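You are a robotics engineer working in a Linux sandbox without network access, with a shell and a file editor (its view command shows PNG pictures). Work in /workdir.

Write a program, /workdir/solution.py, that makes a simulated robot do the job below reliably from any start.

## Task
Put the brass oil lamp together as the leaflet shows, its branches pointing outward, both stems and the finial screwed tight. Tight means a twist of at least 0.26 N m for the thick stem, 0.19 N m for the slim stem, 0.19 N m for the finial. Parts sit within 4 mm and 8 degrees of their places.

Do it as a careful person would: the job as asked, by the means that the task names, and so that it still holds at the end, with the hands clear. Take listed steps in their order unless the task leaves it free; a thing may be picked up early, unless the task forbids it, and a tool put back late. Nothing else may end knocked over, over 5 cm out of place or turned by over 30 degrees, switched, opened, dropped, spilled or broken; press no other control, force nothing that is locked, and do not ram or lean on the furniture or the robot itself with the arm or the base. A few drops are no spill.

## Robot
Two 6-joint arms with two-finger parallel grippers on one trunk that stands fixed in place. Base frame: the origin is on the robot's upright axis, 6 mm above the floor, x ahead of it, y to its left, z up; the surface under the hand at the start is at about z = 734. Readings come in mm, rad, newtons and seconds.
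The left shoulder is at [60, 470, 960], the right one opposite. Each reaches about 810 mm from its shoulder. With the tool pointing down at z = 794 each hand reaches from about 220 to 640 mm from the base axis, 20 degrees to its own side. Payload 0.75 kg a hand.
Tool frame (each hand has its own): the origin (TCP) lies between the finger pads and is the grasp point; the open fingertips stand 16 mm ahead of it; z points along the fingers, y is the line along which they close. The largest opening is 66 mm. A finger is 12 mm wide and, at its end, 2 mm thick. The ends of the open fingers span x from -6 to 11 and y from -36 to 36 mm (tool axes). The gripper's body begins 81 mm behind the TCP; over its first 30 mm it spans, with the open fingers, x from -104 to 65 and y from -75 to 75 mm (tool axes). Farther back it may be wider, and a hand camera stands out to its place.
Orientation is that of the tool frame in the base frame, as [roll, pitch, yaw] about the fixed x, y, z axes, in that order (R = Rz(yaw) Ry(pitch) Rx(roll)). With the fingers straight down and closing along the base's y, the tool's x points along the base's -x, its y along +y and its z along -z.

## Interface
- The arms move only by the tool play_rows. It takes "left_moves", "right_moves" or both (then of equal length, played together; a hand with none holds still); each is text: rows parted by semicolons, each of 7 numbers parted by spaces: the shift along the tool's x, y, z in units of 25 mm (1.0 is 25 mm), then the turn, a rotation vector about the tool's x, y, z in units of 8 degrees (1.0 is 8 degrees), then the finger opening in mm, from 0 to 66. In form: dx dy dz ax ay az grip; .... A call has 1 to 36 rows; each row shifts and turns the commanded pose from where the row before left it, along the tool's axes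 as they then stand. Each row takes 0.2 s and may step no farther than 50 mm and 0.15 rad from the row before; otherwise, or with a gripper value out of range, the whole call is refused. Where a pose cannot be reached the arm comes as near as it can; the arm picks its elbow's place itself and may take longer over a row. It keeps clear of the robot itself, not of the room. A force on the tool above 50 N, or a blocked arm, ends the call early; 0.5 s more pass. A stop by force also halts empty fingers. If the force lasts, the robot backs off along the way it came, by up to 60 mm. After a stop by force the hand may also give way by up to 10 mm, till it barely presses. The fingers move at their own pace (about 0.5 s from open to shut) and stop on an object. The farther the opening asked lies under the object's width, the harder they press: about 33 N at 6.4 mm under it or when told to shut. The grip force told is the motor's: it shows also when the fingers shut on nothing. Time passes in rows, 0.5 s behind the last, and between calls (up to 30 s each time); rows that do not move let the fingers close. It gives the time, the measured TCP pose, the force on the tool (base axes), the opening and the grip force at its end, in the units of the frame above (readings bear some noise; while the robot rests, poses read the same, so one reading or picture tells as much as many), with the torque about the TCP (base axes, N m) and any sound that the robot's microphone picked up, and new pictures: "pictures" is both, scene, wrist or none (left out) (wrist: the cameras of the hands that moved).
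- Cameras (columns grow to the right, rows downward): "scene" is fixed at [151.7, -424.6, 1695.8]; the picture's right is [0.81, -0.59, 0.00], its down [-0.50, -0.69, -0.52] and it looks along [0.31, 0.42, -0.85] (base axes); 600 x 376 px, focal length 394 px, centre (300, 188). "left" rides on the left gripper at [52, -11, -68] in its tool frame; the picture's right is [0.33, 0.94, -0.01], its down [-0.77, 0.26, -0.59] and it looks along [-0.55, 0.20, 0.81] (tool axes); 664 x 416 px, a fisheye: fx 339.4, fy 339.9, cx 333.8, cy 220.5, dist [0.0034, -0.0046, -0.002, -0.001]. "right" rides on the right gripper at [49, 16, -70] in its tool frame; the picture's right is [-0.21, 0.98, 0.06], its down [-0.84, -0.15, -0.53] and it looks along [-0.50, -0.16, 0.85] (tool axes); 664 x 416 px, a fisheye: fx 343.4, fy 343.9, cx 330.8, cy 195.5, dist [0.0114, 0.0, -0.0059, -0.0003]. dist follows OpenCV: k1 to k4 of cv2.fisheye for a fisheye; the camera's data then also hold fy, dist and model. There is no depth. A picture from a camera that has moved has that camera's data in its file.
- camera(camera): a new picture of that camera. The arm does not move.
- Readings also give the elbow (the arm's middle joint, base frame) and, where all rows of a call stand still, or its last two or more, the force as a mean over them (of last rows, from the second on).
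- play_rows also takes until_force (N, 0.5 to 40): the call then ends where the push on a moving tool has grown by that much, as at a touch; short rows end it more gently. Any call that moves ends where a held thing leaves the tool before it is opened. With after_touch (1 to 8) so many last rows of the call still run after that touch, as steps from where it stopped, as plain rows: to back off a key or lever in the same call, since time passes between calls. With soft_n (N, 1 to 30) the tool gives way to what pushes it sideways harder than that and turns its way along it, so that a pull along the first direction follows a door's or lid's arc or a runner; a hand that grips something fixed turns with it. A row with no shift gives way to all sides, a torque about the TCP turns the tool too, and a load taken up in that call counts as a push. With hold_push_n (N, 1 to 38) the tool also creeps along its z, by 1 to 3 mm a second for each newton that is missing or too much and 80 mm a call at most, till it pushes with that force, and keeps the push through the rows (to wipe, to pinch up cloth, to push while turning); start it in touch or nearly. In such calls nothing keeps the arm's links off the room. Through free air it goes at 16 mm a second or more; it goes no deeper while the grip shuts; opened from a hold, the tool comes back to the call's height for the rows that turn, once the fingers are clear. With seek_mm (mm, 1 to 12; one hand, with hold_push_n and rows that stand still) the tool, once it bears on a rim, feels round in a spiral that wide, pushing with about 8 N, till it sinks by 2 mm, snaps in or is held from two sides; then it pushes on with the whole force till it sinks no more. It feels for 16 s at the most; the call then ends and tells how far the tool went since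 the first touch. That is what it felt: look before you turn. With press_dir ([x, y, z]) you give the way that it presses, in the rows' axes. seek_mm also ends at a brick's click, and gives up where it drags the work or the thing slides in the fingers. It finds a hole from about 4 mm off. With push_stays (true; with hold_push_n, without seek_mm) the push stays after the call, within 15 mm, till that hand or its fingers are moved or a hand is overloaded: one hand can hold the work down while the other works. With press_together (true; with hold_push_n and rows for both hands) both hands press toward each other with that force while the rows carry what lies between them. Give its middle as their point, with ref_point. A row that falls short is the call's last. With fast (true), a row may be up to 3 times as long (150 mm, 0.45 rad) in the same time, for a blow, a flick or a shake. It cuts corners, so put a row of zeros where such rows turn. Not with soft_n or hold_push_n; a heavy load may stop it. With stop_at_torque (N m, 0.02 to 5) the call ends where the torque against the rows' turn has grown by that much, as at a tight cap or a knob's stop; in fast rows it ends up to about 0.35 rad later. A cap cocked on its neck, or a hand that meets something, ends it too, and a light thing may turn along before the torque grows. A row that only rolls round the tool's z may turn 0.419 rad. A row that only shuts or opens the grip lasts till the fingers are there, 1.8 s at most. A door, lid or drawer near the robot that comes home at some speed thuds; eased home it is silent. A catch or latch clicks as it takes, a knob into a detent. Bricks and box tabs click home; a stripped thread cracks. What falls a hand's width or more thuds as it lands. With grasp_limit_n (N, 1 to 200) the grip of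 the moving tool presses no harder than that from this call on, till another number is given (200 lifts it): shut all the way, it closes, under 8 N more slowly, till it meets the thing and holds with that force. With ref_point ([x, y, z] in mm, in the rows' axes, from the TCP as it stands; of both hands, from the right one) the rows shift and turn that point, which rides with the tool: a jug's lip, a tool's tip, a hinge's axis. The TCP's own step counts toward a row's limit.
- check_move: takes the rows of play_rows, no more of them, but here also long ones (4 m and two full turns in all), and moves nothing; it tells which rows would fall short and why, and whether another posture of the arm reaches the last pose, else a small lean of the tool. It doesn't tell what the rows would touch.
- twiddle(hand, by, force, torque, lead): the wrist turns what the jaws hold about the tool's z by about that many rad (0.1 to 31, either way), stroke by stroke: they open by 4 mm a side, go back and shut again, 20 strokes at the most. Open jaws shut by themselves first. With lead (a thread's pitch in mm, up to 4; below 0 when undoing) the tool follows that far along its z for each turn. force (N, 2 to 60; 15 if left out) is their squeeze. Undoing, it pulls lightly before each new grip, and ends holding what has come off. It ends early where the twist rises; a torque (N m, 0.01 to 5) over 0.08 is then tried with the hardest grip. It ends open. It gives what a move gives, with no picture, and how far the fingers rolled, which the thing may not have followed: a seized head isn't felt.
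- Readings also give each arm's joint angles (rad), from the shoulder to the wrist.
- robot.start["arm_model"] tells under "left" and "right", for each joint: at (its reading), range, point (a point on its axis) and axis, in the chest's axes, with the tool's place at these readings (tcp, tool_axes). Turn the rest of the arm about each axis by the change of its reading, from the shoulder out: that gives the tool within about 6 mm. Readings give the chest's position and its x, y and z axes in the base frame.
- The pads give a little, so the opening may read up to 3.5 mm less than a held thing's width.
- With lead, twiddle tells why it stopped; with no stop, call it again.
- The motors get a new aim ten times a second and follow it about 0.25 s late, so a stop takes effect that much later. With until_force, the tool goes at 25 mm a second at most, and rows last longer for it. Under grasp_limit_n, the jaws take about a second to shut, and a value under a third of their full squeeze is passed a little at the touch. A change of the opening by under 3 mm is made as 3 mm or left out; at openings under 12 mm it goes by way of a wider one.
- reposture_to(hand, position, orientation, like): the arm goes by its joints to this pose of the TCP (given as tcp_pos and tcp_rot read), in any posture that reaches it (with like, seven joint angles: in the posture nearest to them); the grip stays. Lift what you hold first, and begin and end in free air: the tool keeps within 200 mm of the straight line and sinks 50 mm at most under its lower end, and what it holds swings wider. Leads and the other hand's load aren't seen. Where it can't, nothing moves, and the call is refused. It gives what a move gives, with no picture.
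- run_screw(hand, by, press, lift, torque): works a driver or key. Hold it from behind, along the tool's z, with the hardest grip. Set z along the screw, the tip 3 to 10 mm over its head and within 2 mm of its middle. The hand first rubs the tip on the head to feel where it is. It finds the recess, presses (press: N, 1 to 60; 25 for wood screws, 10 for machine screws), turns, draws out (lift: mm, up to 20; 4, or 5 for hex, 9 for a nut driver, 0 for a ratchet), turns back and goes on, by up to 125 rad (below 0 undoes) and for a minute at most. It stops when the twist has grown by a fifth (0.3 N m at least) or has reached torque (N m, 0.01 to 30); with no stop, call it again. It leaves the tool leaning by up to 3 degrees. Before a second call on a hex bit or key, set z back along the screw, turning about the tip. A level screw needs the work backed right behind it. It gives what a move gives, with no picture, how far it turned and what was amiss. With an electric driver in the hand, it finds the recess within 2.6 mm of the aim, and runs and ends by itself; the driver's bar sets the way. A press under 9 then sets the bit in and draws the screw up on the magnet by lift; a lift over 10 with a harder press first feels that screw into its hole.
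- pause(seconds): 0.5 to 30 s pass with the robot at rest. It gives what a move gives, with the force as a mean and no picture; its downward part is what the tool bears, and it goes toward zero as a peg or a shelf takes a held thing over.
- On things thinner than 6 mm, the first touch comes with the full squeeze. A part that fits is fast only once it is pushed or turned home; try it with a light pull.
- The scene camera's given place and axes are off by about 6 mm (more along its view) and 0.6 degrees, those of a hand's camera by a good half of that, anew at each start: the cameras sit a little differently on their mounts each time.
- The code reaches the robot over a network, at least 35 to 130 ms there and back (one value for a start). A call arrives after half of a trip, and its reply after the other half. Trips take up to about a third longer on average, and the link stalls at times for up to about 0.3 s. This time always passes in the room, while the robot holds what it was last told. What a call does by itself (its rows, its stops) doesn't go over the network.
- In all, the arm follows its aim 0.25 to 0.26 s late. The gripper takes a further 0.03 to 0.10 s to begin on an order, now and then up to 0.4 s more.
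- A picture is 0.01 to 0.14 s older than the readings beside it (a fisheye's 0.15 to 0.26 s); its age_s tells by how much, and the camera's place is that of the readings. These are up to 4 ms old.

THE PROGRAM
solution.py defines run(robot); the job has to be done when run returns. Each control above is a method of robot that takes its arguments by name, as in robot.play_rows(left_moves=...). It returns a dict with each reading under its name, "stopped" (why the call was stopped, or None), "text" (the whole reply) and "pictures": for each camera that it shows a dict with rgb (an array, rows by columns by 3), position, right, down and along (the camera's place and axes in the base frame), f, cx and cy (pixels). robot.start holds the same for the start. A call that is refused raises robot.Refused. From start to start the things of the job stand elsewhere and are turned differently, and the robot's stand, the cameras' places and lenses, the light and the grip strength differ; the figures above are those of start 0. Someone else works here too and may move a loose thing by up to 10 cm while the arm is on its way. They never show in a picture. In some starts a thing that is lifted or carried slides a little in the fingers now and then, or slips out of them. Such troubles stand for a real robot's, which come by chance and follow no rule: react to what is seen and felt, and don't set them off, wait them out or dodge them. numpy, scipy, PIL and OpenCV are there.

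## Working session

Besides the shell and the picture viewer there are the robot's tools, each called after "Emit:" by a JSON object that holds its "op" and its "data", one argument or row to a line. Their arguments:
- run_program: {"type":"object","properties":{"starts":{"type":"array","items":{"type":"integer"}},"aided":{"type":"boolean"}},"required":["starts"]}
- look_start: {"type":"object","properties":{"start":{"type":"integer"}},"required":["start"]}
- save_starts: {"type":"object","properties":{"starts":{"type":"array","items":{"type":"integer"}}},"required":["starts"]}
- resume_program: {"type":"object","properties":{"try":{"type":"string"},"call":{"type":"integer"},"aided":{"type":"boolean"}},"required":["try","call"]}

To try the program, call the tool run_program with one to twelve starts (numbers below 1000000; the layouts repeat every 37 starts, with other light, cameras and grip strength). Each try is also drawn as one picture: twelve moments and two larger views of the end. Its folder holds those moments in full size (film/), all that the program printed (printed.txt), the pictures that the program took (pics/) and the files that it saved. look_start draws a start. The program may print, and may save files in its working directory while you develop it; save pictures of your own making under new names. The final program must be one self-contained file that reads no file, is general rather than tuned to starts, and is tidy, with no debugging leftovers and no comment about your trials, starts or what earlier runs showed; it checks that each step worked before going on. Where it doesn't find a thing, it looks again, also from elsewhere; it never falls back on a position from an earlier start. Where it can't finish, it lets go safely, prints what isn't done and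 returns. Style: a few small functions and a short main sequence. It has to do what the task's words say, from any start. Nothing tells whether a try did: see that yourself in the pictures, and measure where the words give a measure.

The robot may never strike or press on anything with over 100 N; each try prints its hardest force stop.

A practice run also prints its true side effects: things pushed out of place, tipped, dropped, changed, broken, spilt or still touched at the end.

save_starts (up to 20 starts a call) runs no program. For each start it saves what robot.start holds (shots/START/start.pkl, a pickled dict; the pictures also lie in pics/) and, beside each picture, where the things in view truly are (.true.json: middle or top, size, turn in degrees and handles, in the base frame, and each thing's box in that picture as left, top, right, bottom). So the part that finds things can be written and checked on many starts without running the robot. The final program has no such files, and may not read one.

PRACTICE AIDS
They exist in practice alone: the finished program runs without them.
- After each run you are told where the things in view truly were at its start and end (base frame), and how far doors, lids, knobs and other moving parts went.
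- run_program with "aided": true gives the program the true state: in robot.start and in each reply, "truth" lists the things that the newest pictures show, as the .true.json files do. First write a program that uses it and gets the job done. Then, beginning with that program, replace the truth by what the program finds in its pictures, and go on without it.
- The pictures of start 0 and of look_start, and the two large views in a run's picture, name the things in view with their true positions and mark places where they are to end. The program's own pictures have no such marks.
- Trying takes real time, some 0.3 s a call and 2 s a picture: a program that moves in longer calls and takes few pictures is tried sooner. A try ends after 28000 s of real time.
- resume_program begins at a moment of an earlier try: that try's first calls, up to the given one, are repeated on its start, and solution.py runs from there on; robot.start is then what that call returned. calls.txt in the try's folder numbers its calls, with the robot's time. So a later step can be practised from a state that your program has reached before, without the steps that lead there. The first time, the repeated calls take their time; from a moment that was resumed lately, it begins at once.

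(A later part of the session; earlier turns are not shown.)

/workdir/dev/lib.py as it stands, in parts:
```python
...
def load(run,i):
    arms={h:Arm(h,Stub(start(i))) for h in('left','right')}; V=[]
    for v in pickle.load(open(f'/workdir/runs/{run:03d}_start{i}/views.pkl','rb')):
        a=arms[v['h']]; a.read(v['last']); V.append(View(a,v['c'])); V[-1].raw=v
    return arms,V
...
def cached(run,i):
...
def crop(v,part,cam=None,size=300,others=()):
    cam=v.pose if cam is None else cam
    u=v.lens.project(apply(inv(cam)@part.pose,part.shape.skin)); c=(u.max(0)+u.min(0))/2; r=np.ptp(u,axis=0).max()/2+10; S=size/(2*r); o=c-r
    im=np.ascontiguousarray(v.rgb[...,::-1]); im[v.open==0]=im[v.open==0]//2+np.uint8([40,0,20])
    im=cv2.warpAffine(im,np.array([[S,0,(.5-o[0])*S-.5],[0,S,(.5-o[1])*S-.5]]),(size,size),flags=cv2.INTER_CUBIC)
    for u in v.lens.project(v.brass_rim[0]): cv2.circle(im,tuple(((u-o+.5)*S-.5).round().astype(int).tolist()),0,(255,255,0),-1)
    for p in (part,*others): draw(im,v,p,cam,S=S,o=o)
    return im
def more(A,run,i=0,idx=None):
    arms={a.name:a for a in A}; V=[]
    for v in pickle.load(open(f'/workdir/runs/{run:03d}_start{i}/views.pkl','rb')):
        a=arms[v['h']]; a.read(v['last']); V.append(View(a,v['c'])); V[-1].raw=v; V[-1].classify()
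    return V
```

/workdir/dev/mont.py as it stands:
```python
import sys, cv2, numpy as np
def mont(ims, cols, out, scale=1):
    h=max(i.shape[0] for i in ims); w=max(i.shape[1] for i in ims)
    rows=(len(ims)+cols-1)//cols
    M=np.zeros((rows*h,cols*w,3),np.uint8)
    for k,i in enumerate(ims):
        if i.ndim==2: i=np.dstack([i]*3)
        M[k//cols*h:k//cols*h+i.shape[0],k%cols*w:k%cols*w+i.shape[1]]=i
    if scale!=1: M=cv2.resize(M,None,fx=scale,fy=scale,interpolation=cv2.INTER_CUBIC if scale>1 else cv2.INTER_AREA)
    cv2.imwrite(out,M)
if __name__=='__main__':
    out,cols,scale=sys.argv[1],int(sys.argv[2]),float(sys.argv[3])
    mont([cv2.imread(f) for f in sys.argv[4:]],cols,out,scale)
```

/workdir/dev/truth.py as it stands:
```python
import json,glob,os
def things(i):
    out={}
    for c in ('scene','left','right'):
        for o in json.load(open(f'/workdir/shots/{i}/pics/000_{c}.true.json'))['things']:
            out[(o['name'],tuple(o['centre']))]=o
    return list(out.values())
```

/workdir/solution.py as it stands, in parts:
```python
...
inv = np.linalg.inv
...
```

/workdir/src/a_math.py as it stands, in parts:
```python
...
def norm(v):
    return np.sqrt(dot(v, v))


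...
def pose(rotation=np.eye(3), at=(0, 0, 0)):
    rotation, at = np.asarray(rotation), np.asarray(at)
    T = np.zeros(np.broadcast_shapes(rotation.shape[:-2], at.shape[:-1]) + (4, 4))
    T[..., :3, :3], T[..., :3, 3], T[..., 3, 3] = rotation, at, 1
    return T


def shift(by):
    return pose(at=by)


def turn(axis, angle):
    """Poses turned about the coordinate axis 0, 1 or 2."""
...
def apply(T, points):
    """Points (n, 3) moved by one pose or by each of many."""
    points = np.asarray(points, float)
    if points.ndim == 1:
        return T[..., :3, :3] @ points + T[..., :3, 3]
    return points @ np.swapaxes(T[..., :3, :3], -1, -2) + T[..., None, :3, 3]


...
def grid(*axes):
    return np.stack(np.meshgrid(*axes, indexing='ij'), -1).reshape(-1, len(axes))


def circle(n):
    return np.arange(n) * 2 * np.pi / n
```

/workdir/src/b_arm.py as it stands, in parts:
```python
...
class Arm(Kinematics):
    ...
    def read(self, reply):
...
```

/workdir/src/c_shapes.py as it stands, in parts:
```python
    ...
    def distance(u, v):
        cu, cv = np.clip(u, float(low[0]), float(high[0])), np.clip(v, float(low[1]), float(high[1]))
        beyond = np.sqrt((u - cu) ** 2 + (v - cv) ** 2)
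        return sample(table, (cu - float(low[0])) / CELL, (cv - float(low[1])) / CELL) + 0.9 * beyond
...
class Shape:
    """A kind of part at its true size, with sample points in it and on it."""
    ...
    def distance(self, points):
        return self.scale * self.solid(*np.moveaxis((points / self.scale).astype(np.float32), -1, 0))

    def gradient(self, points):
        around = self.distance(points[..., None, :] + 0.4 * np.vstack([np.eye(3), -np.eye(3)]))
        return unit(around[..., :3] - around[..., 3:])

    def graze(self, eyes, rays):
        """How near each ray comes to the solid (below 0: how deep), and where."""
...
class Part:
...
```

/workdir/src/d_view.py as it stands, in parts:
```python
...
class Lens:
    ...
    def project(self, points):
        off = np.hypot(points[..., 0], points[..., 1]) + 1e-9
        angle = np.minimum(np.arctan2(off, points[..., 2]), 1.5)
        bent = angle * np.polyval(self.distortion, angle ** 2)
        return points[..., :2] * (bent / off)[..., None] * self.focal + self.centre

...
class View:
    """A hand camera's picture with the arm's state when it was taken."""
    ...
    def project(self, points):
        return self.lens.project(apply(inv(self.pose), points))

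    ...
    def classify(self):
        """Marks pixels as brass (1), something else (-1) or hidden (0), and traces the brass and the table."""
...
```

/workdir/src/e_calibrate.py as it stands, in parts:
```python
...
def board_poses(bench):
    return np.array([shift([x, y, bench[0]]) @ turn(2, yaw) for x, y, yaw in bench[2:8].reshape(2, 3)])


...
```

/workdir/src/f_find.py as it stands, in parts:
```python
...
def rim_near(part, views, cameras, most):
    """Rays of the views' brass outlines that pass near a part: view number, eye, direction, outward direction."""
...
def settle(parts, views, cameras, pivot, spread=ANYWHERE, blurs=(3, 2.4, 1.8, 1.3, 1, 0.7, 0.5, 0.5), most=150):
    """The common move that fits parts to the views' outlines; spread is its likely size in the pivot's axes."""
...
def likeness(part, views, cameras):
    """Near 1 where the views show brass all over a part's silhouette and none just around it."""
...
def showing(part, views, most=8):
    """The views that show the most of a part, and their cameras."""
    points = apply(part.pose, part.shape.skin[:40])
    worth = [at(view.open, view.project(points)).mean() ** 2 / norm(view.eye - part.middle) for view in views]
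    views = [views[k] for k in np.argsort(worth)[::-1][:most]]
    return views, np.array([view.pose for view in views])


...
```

View /workdir/tmp/m.png

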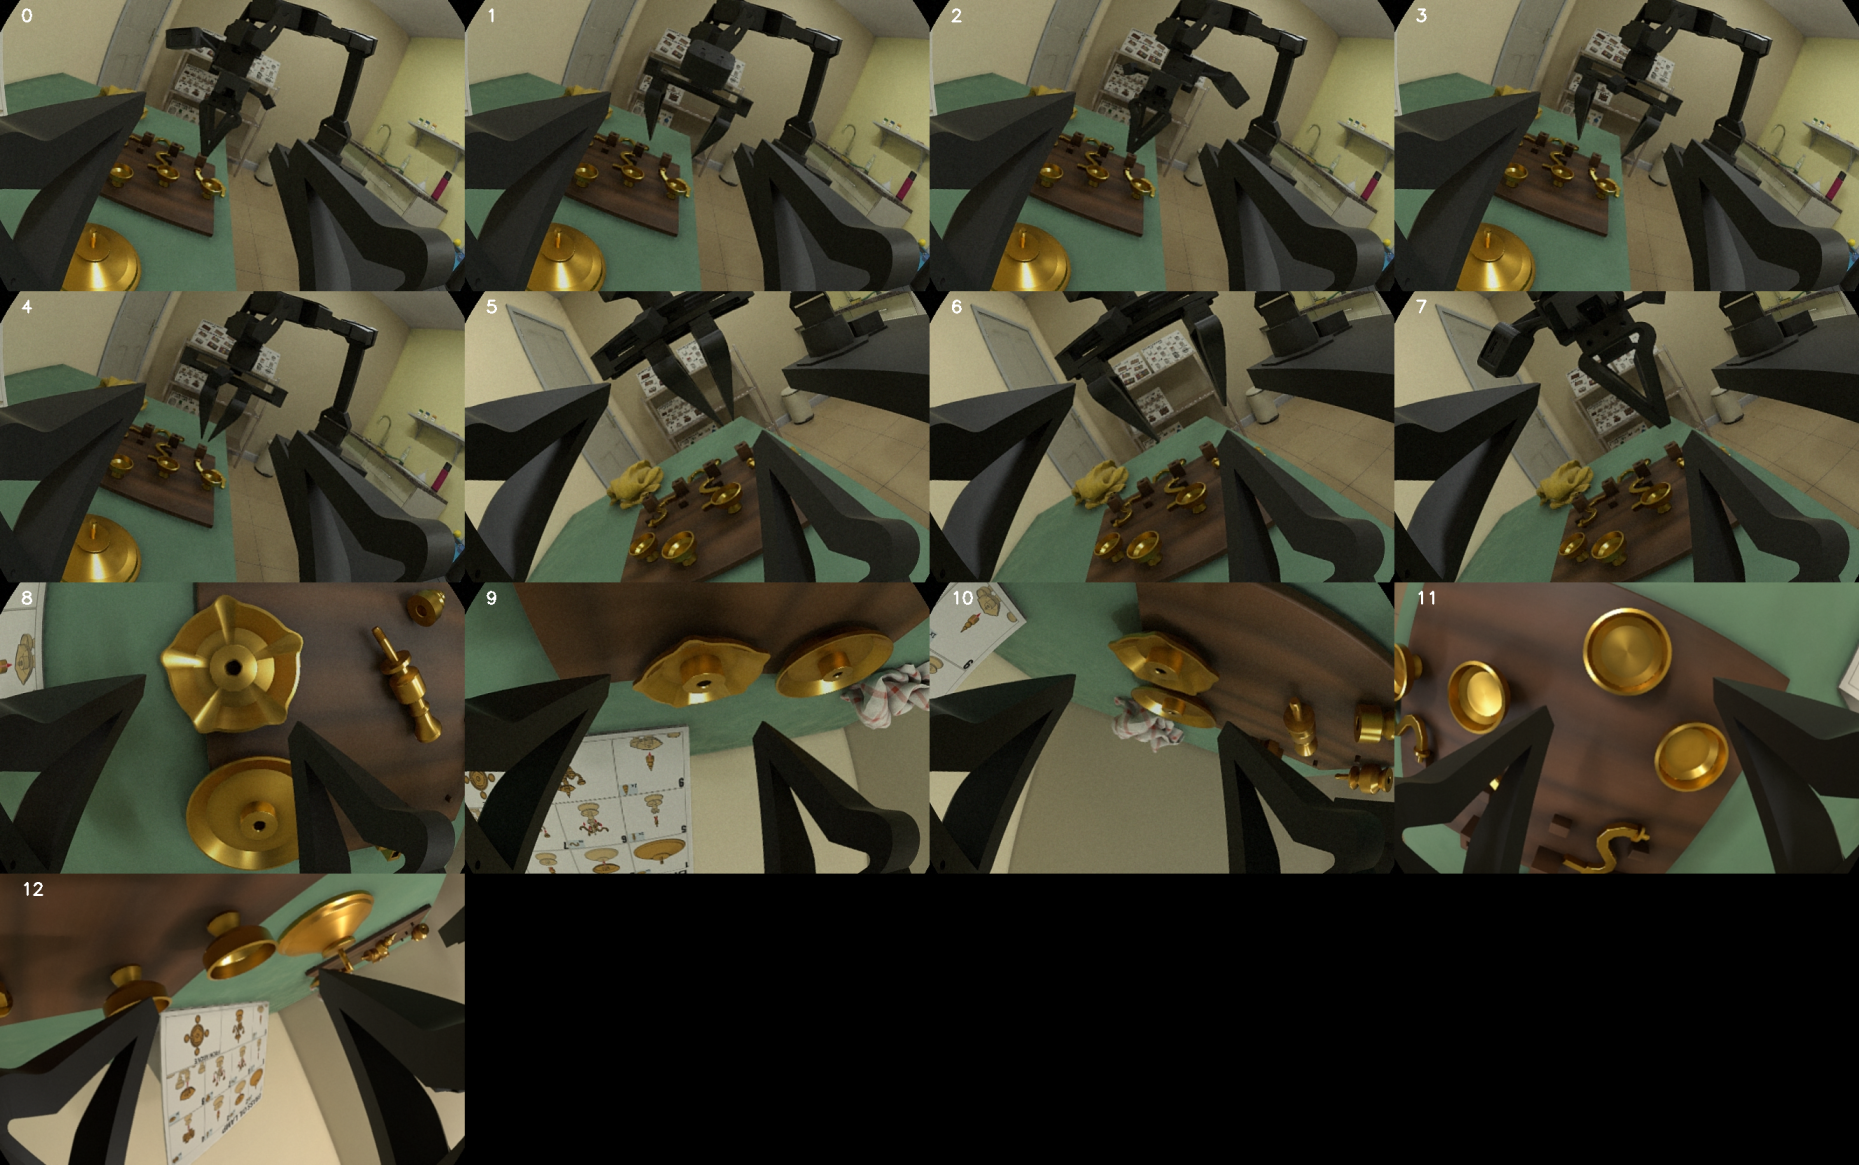

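```bash
cd /workdir && cat >> dev/lib.py <<'E'
def log5(A):
    arms={a.name:a for a in A}; V=[]
    for n,k,r,_ in pickle.load(open('/workdir/runs/005_start0/log.pkl','rb')):
        if n!='camera': last=r
        elif k['camera'] in arms:
            a=arms[k['camera']]; a.read(last); V.append(View(a,r['pictures'][a.name])); V[-1].classify()
    return V
def envelope(data,size=480):
    sh=data[0][0].shape; R=np.hypot(*sh.skin[:,:2].T).max()/sh.scale+4; Hh=sh.skin[:,2].max()/sh.scale+4; S=size/max(R,Hh+4)
    im=np.zeros((int((Hh+4)*S)+1,int(R*S)+1),np.float32)
    for part,views,cams in data:
        _,e,r,o=rim_near(part,views,cams,900); L=inv(part.pose); e=apply(L,e); r=r@L[:3,:3].T; o=o@L[:3,:3].T
        g,w=part.shape.graze(e,r); ok=(np.abs(g)<4)&(dot(part.shape.gradient(w),o)>0.3)
        P=(w[ok,None]+np.linspace(-3,3,13)[:,None]*r[ok,None]).reshape(-1,3)/part.shape.scale
        u,v=(np.hypot(P[:,0],P[:,1])*S).astype(int),((Hh-P[:,2])*S).astype(int); k=(u<im.shape[1])&(v>=0)&(v<im.shape[0]); np.add.at(im,(v[k],u[k]),1)
    im=np.dstack([np.clip(np.sqrt(im/np.percentile(im[im>0],98))*255,0,255).astype(np.uint8)]*3)
    for k in range(0,100,5):
        if k*S<im.shape[1]: im[:,int(k*S),0]=255 if k%10==0 else 130
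        if k<Hh: im[int((Hh-k)*S),:,0]=255 if k%10==0 else 130
    vv,uu=np.indices(im.shape[:2]); d=sh.distance(sh.scale*np.dstack([uu/S,uu*0,Hh-vv/S])); im[np.abs(d)<.6/S]=(0,0,255)
    return im
E
cat > tmp/b.py <<'E'
import sys; sys.path.insert(0,'dev')
from lib import *
A,V,bench=cached(20,0); V+=log5(A)+more(A,19)[:13]
S={n:Shape(n,bench[1]) for n in SOLIDS}; top=bench[0]+12*bench[1]
ims=[];cr=[]
for n,ps in (('foot',[(489,21,bench[0])]),('drip dish',[(569,448,top)]),('spouted dish',[(576,330,top)]),('cup',[(362,-232,top),(454,-212,top),(528,-146,top),(593,-182,top)])):
    data=[]
    for p in ps:
        best=[]
        for yaw in circle(4)/5 if 'spo' in n else [0]:
            part=Part(S[n],shift(p)@turn(2,yaw)); vs,cs=showing(part,V,40)
            part.pose=settle([part],vs,cs,part.pose,np.array([8,8,.01,1e-4,1e-4,1]))@part.pose; best.append((likeness(part,vs,cs),part))
        l,part=max(best,key=lambda x:x[0])
        print(n,part.pose[:3,3],l); data.append((part,vs,cs))
    ims.append(envelope(data,600))
    low=sorted(vs,key=lambda v:(v.eye-part.middle)[2])
    cr+=[crop(v,part) for v in vs[:2]+low[:3]]
mont([np.pad(i,((0,0),(0,0),(0,0))) for i in ims],4,'tmp/m.png',.8); mont(cr,5,'tmp/m2.png')
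E
python3 tmp/b.py
```

```text
foot [488.62  21.53 735.29] 0.8728810488373596
drip dish [570.17 450.22 747.88] 0.7609587229968834
spouted dish [578.54 327.58 747.88] 0.4394718682438941
cup [ 363.18 -232.76  747.88] 0.530431347533189
cup [ 454.13 -212.03  747.88] 0.768953330649213
cup [ 528.66 -145.63  747.88] 0.8759867787927267
cup [ 593.43 -181.31  747.88] 0.8964623589661026
```

View /workdir/tmp/m.png

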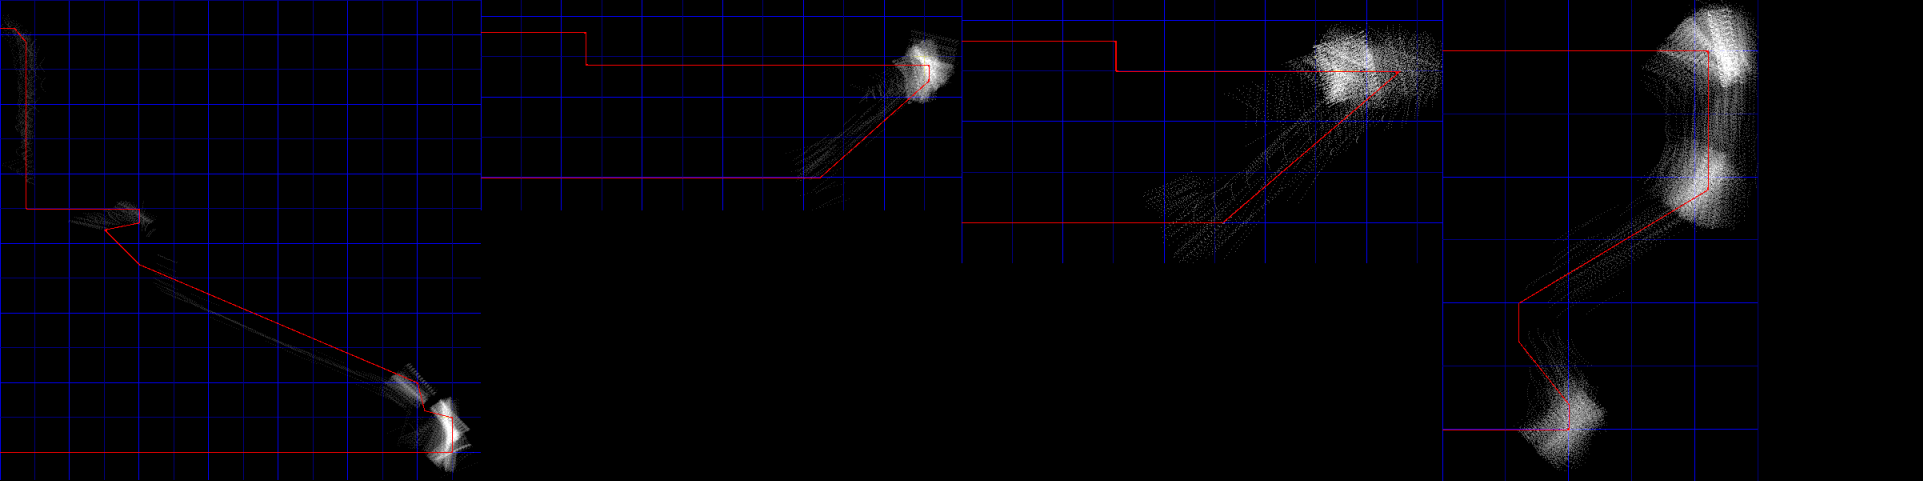

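View /workdir/tmp/m2.png

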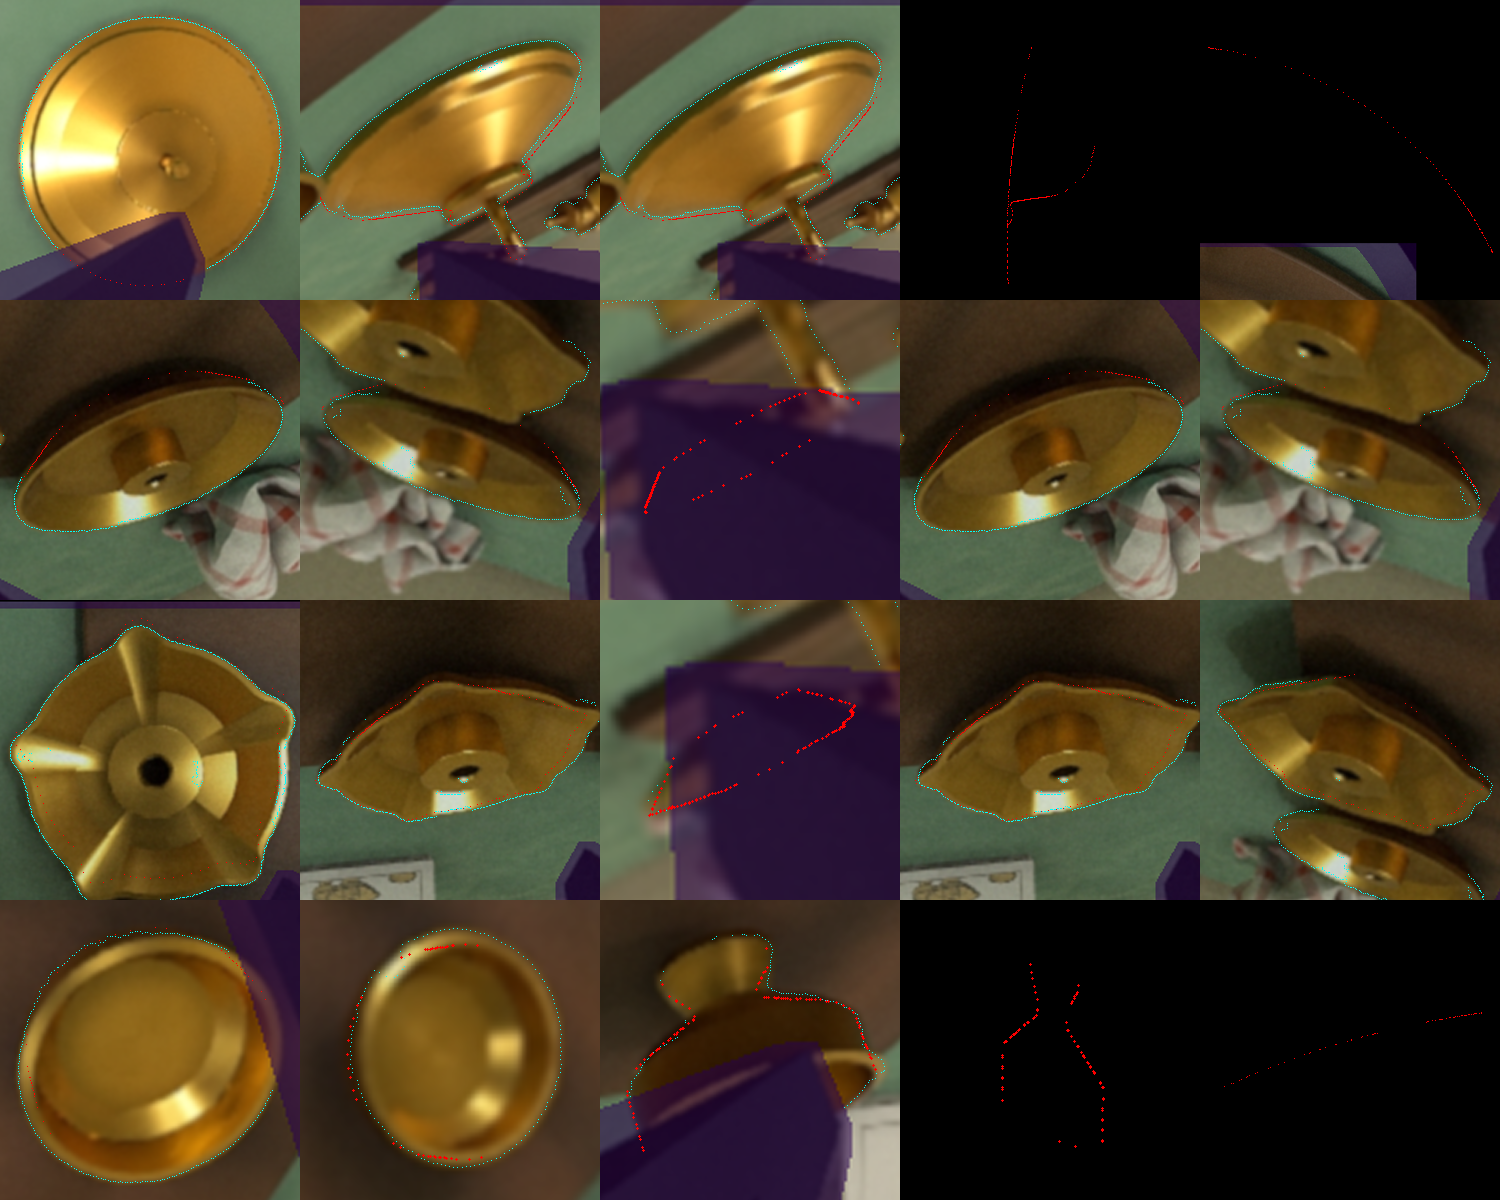

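```bash
cd /workdir && cat > tmp/b.py <<'E'
import sys; sys.path.insert(0,'dev')
from lib import *
ims=[]
def rect(V,B,s,z):
    g=grid(np.arange(160,-160,-.5),np.arange(145,-145,-.5),[z]); P=apply(B,g*s); st=[]
    for v in V:
        if norm(v.eye-B[:3,3])>400: continue
        u=v.project(P); c=at(v.rgb,u).astype(np.float32); c[at(v.open,u)==0]=np.nan; st.append(c)
    im=np.clip(np.nan_to_num(np.nanmedian(st,0))*1.6,0,255).astype(np.uint8).reshape(640,580,3)[...,::-1].copy()
    for k in range(-150,151,10):
        for j in range(-140,141,10): im[320-2*k,290-2*j]=255
    cv2.circle(im,(290,320),3,(0,0,255)); return im
import warnings; warnings.simplefilter('ignore')
for i,k in ((12,1),(5,0)):
    A,V,bench=cached(20,i); B=board_poses(bench)
    ims+=[rect(V,B[k],bench[1],40),rect(V,B[k],bench[1],23),rect(V,B[1-k],bench[1],17)]
mont(ims,3,'tmp/m.png')
E
python3 tmp/b.py
```

```text
(no output)
```

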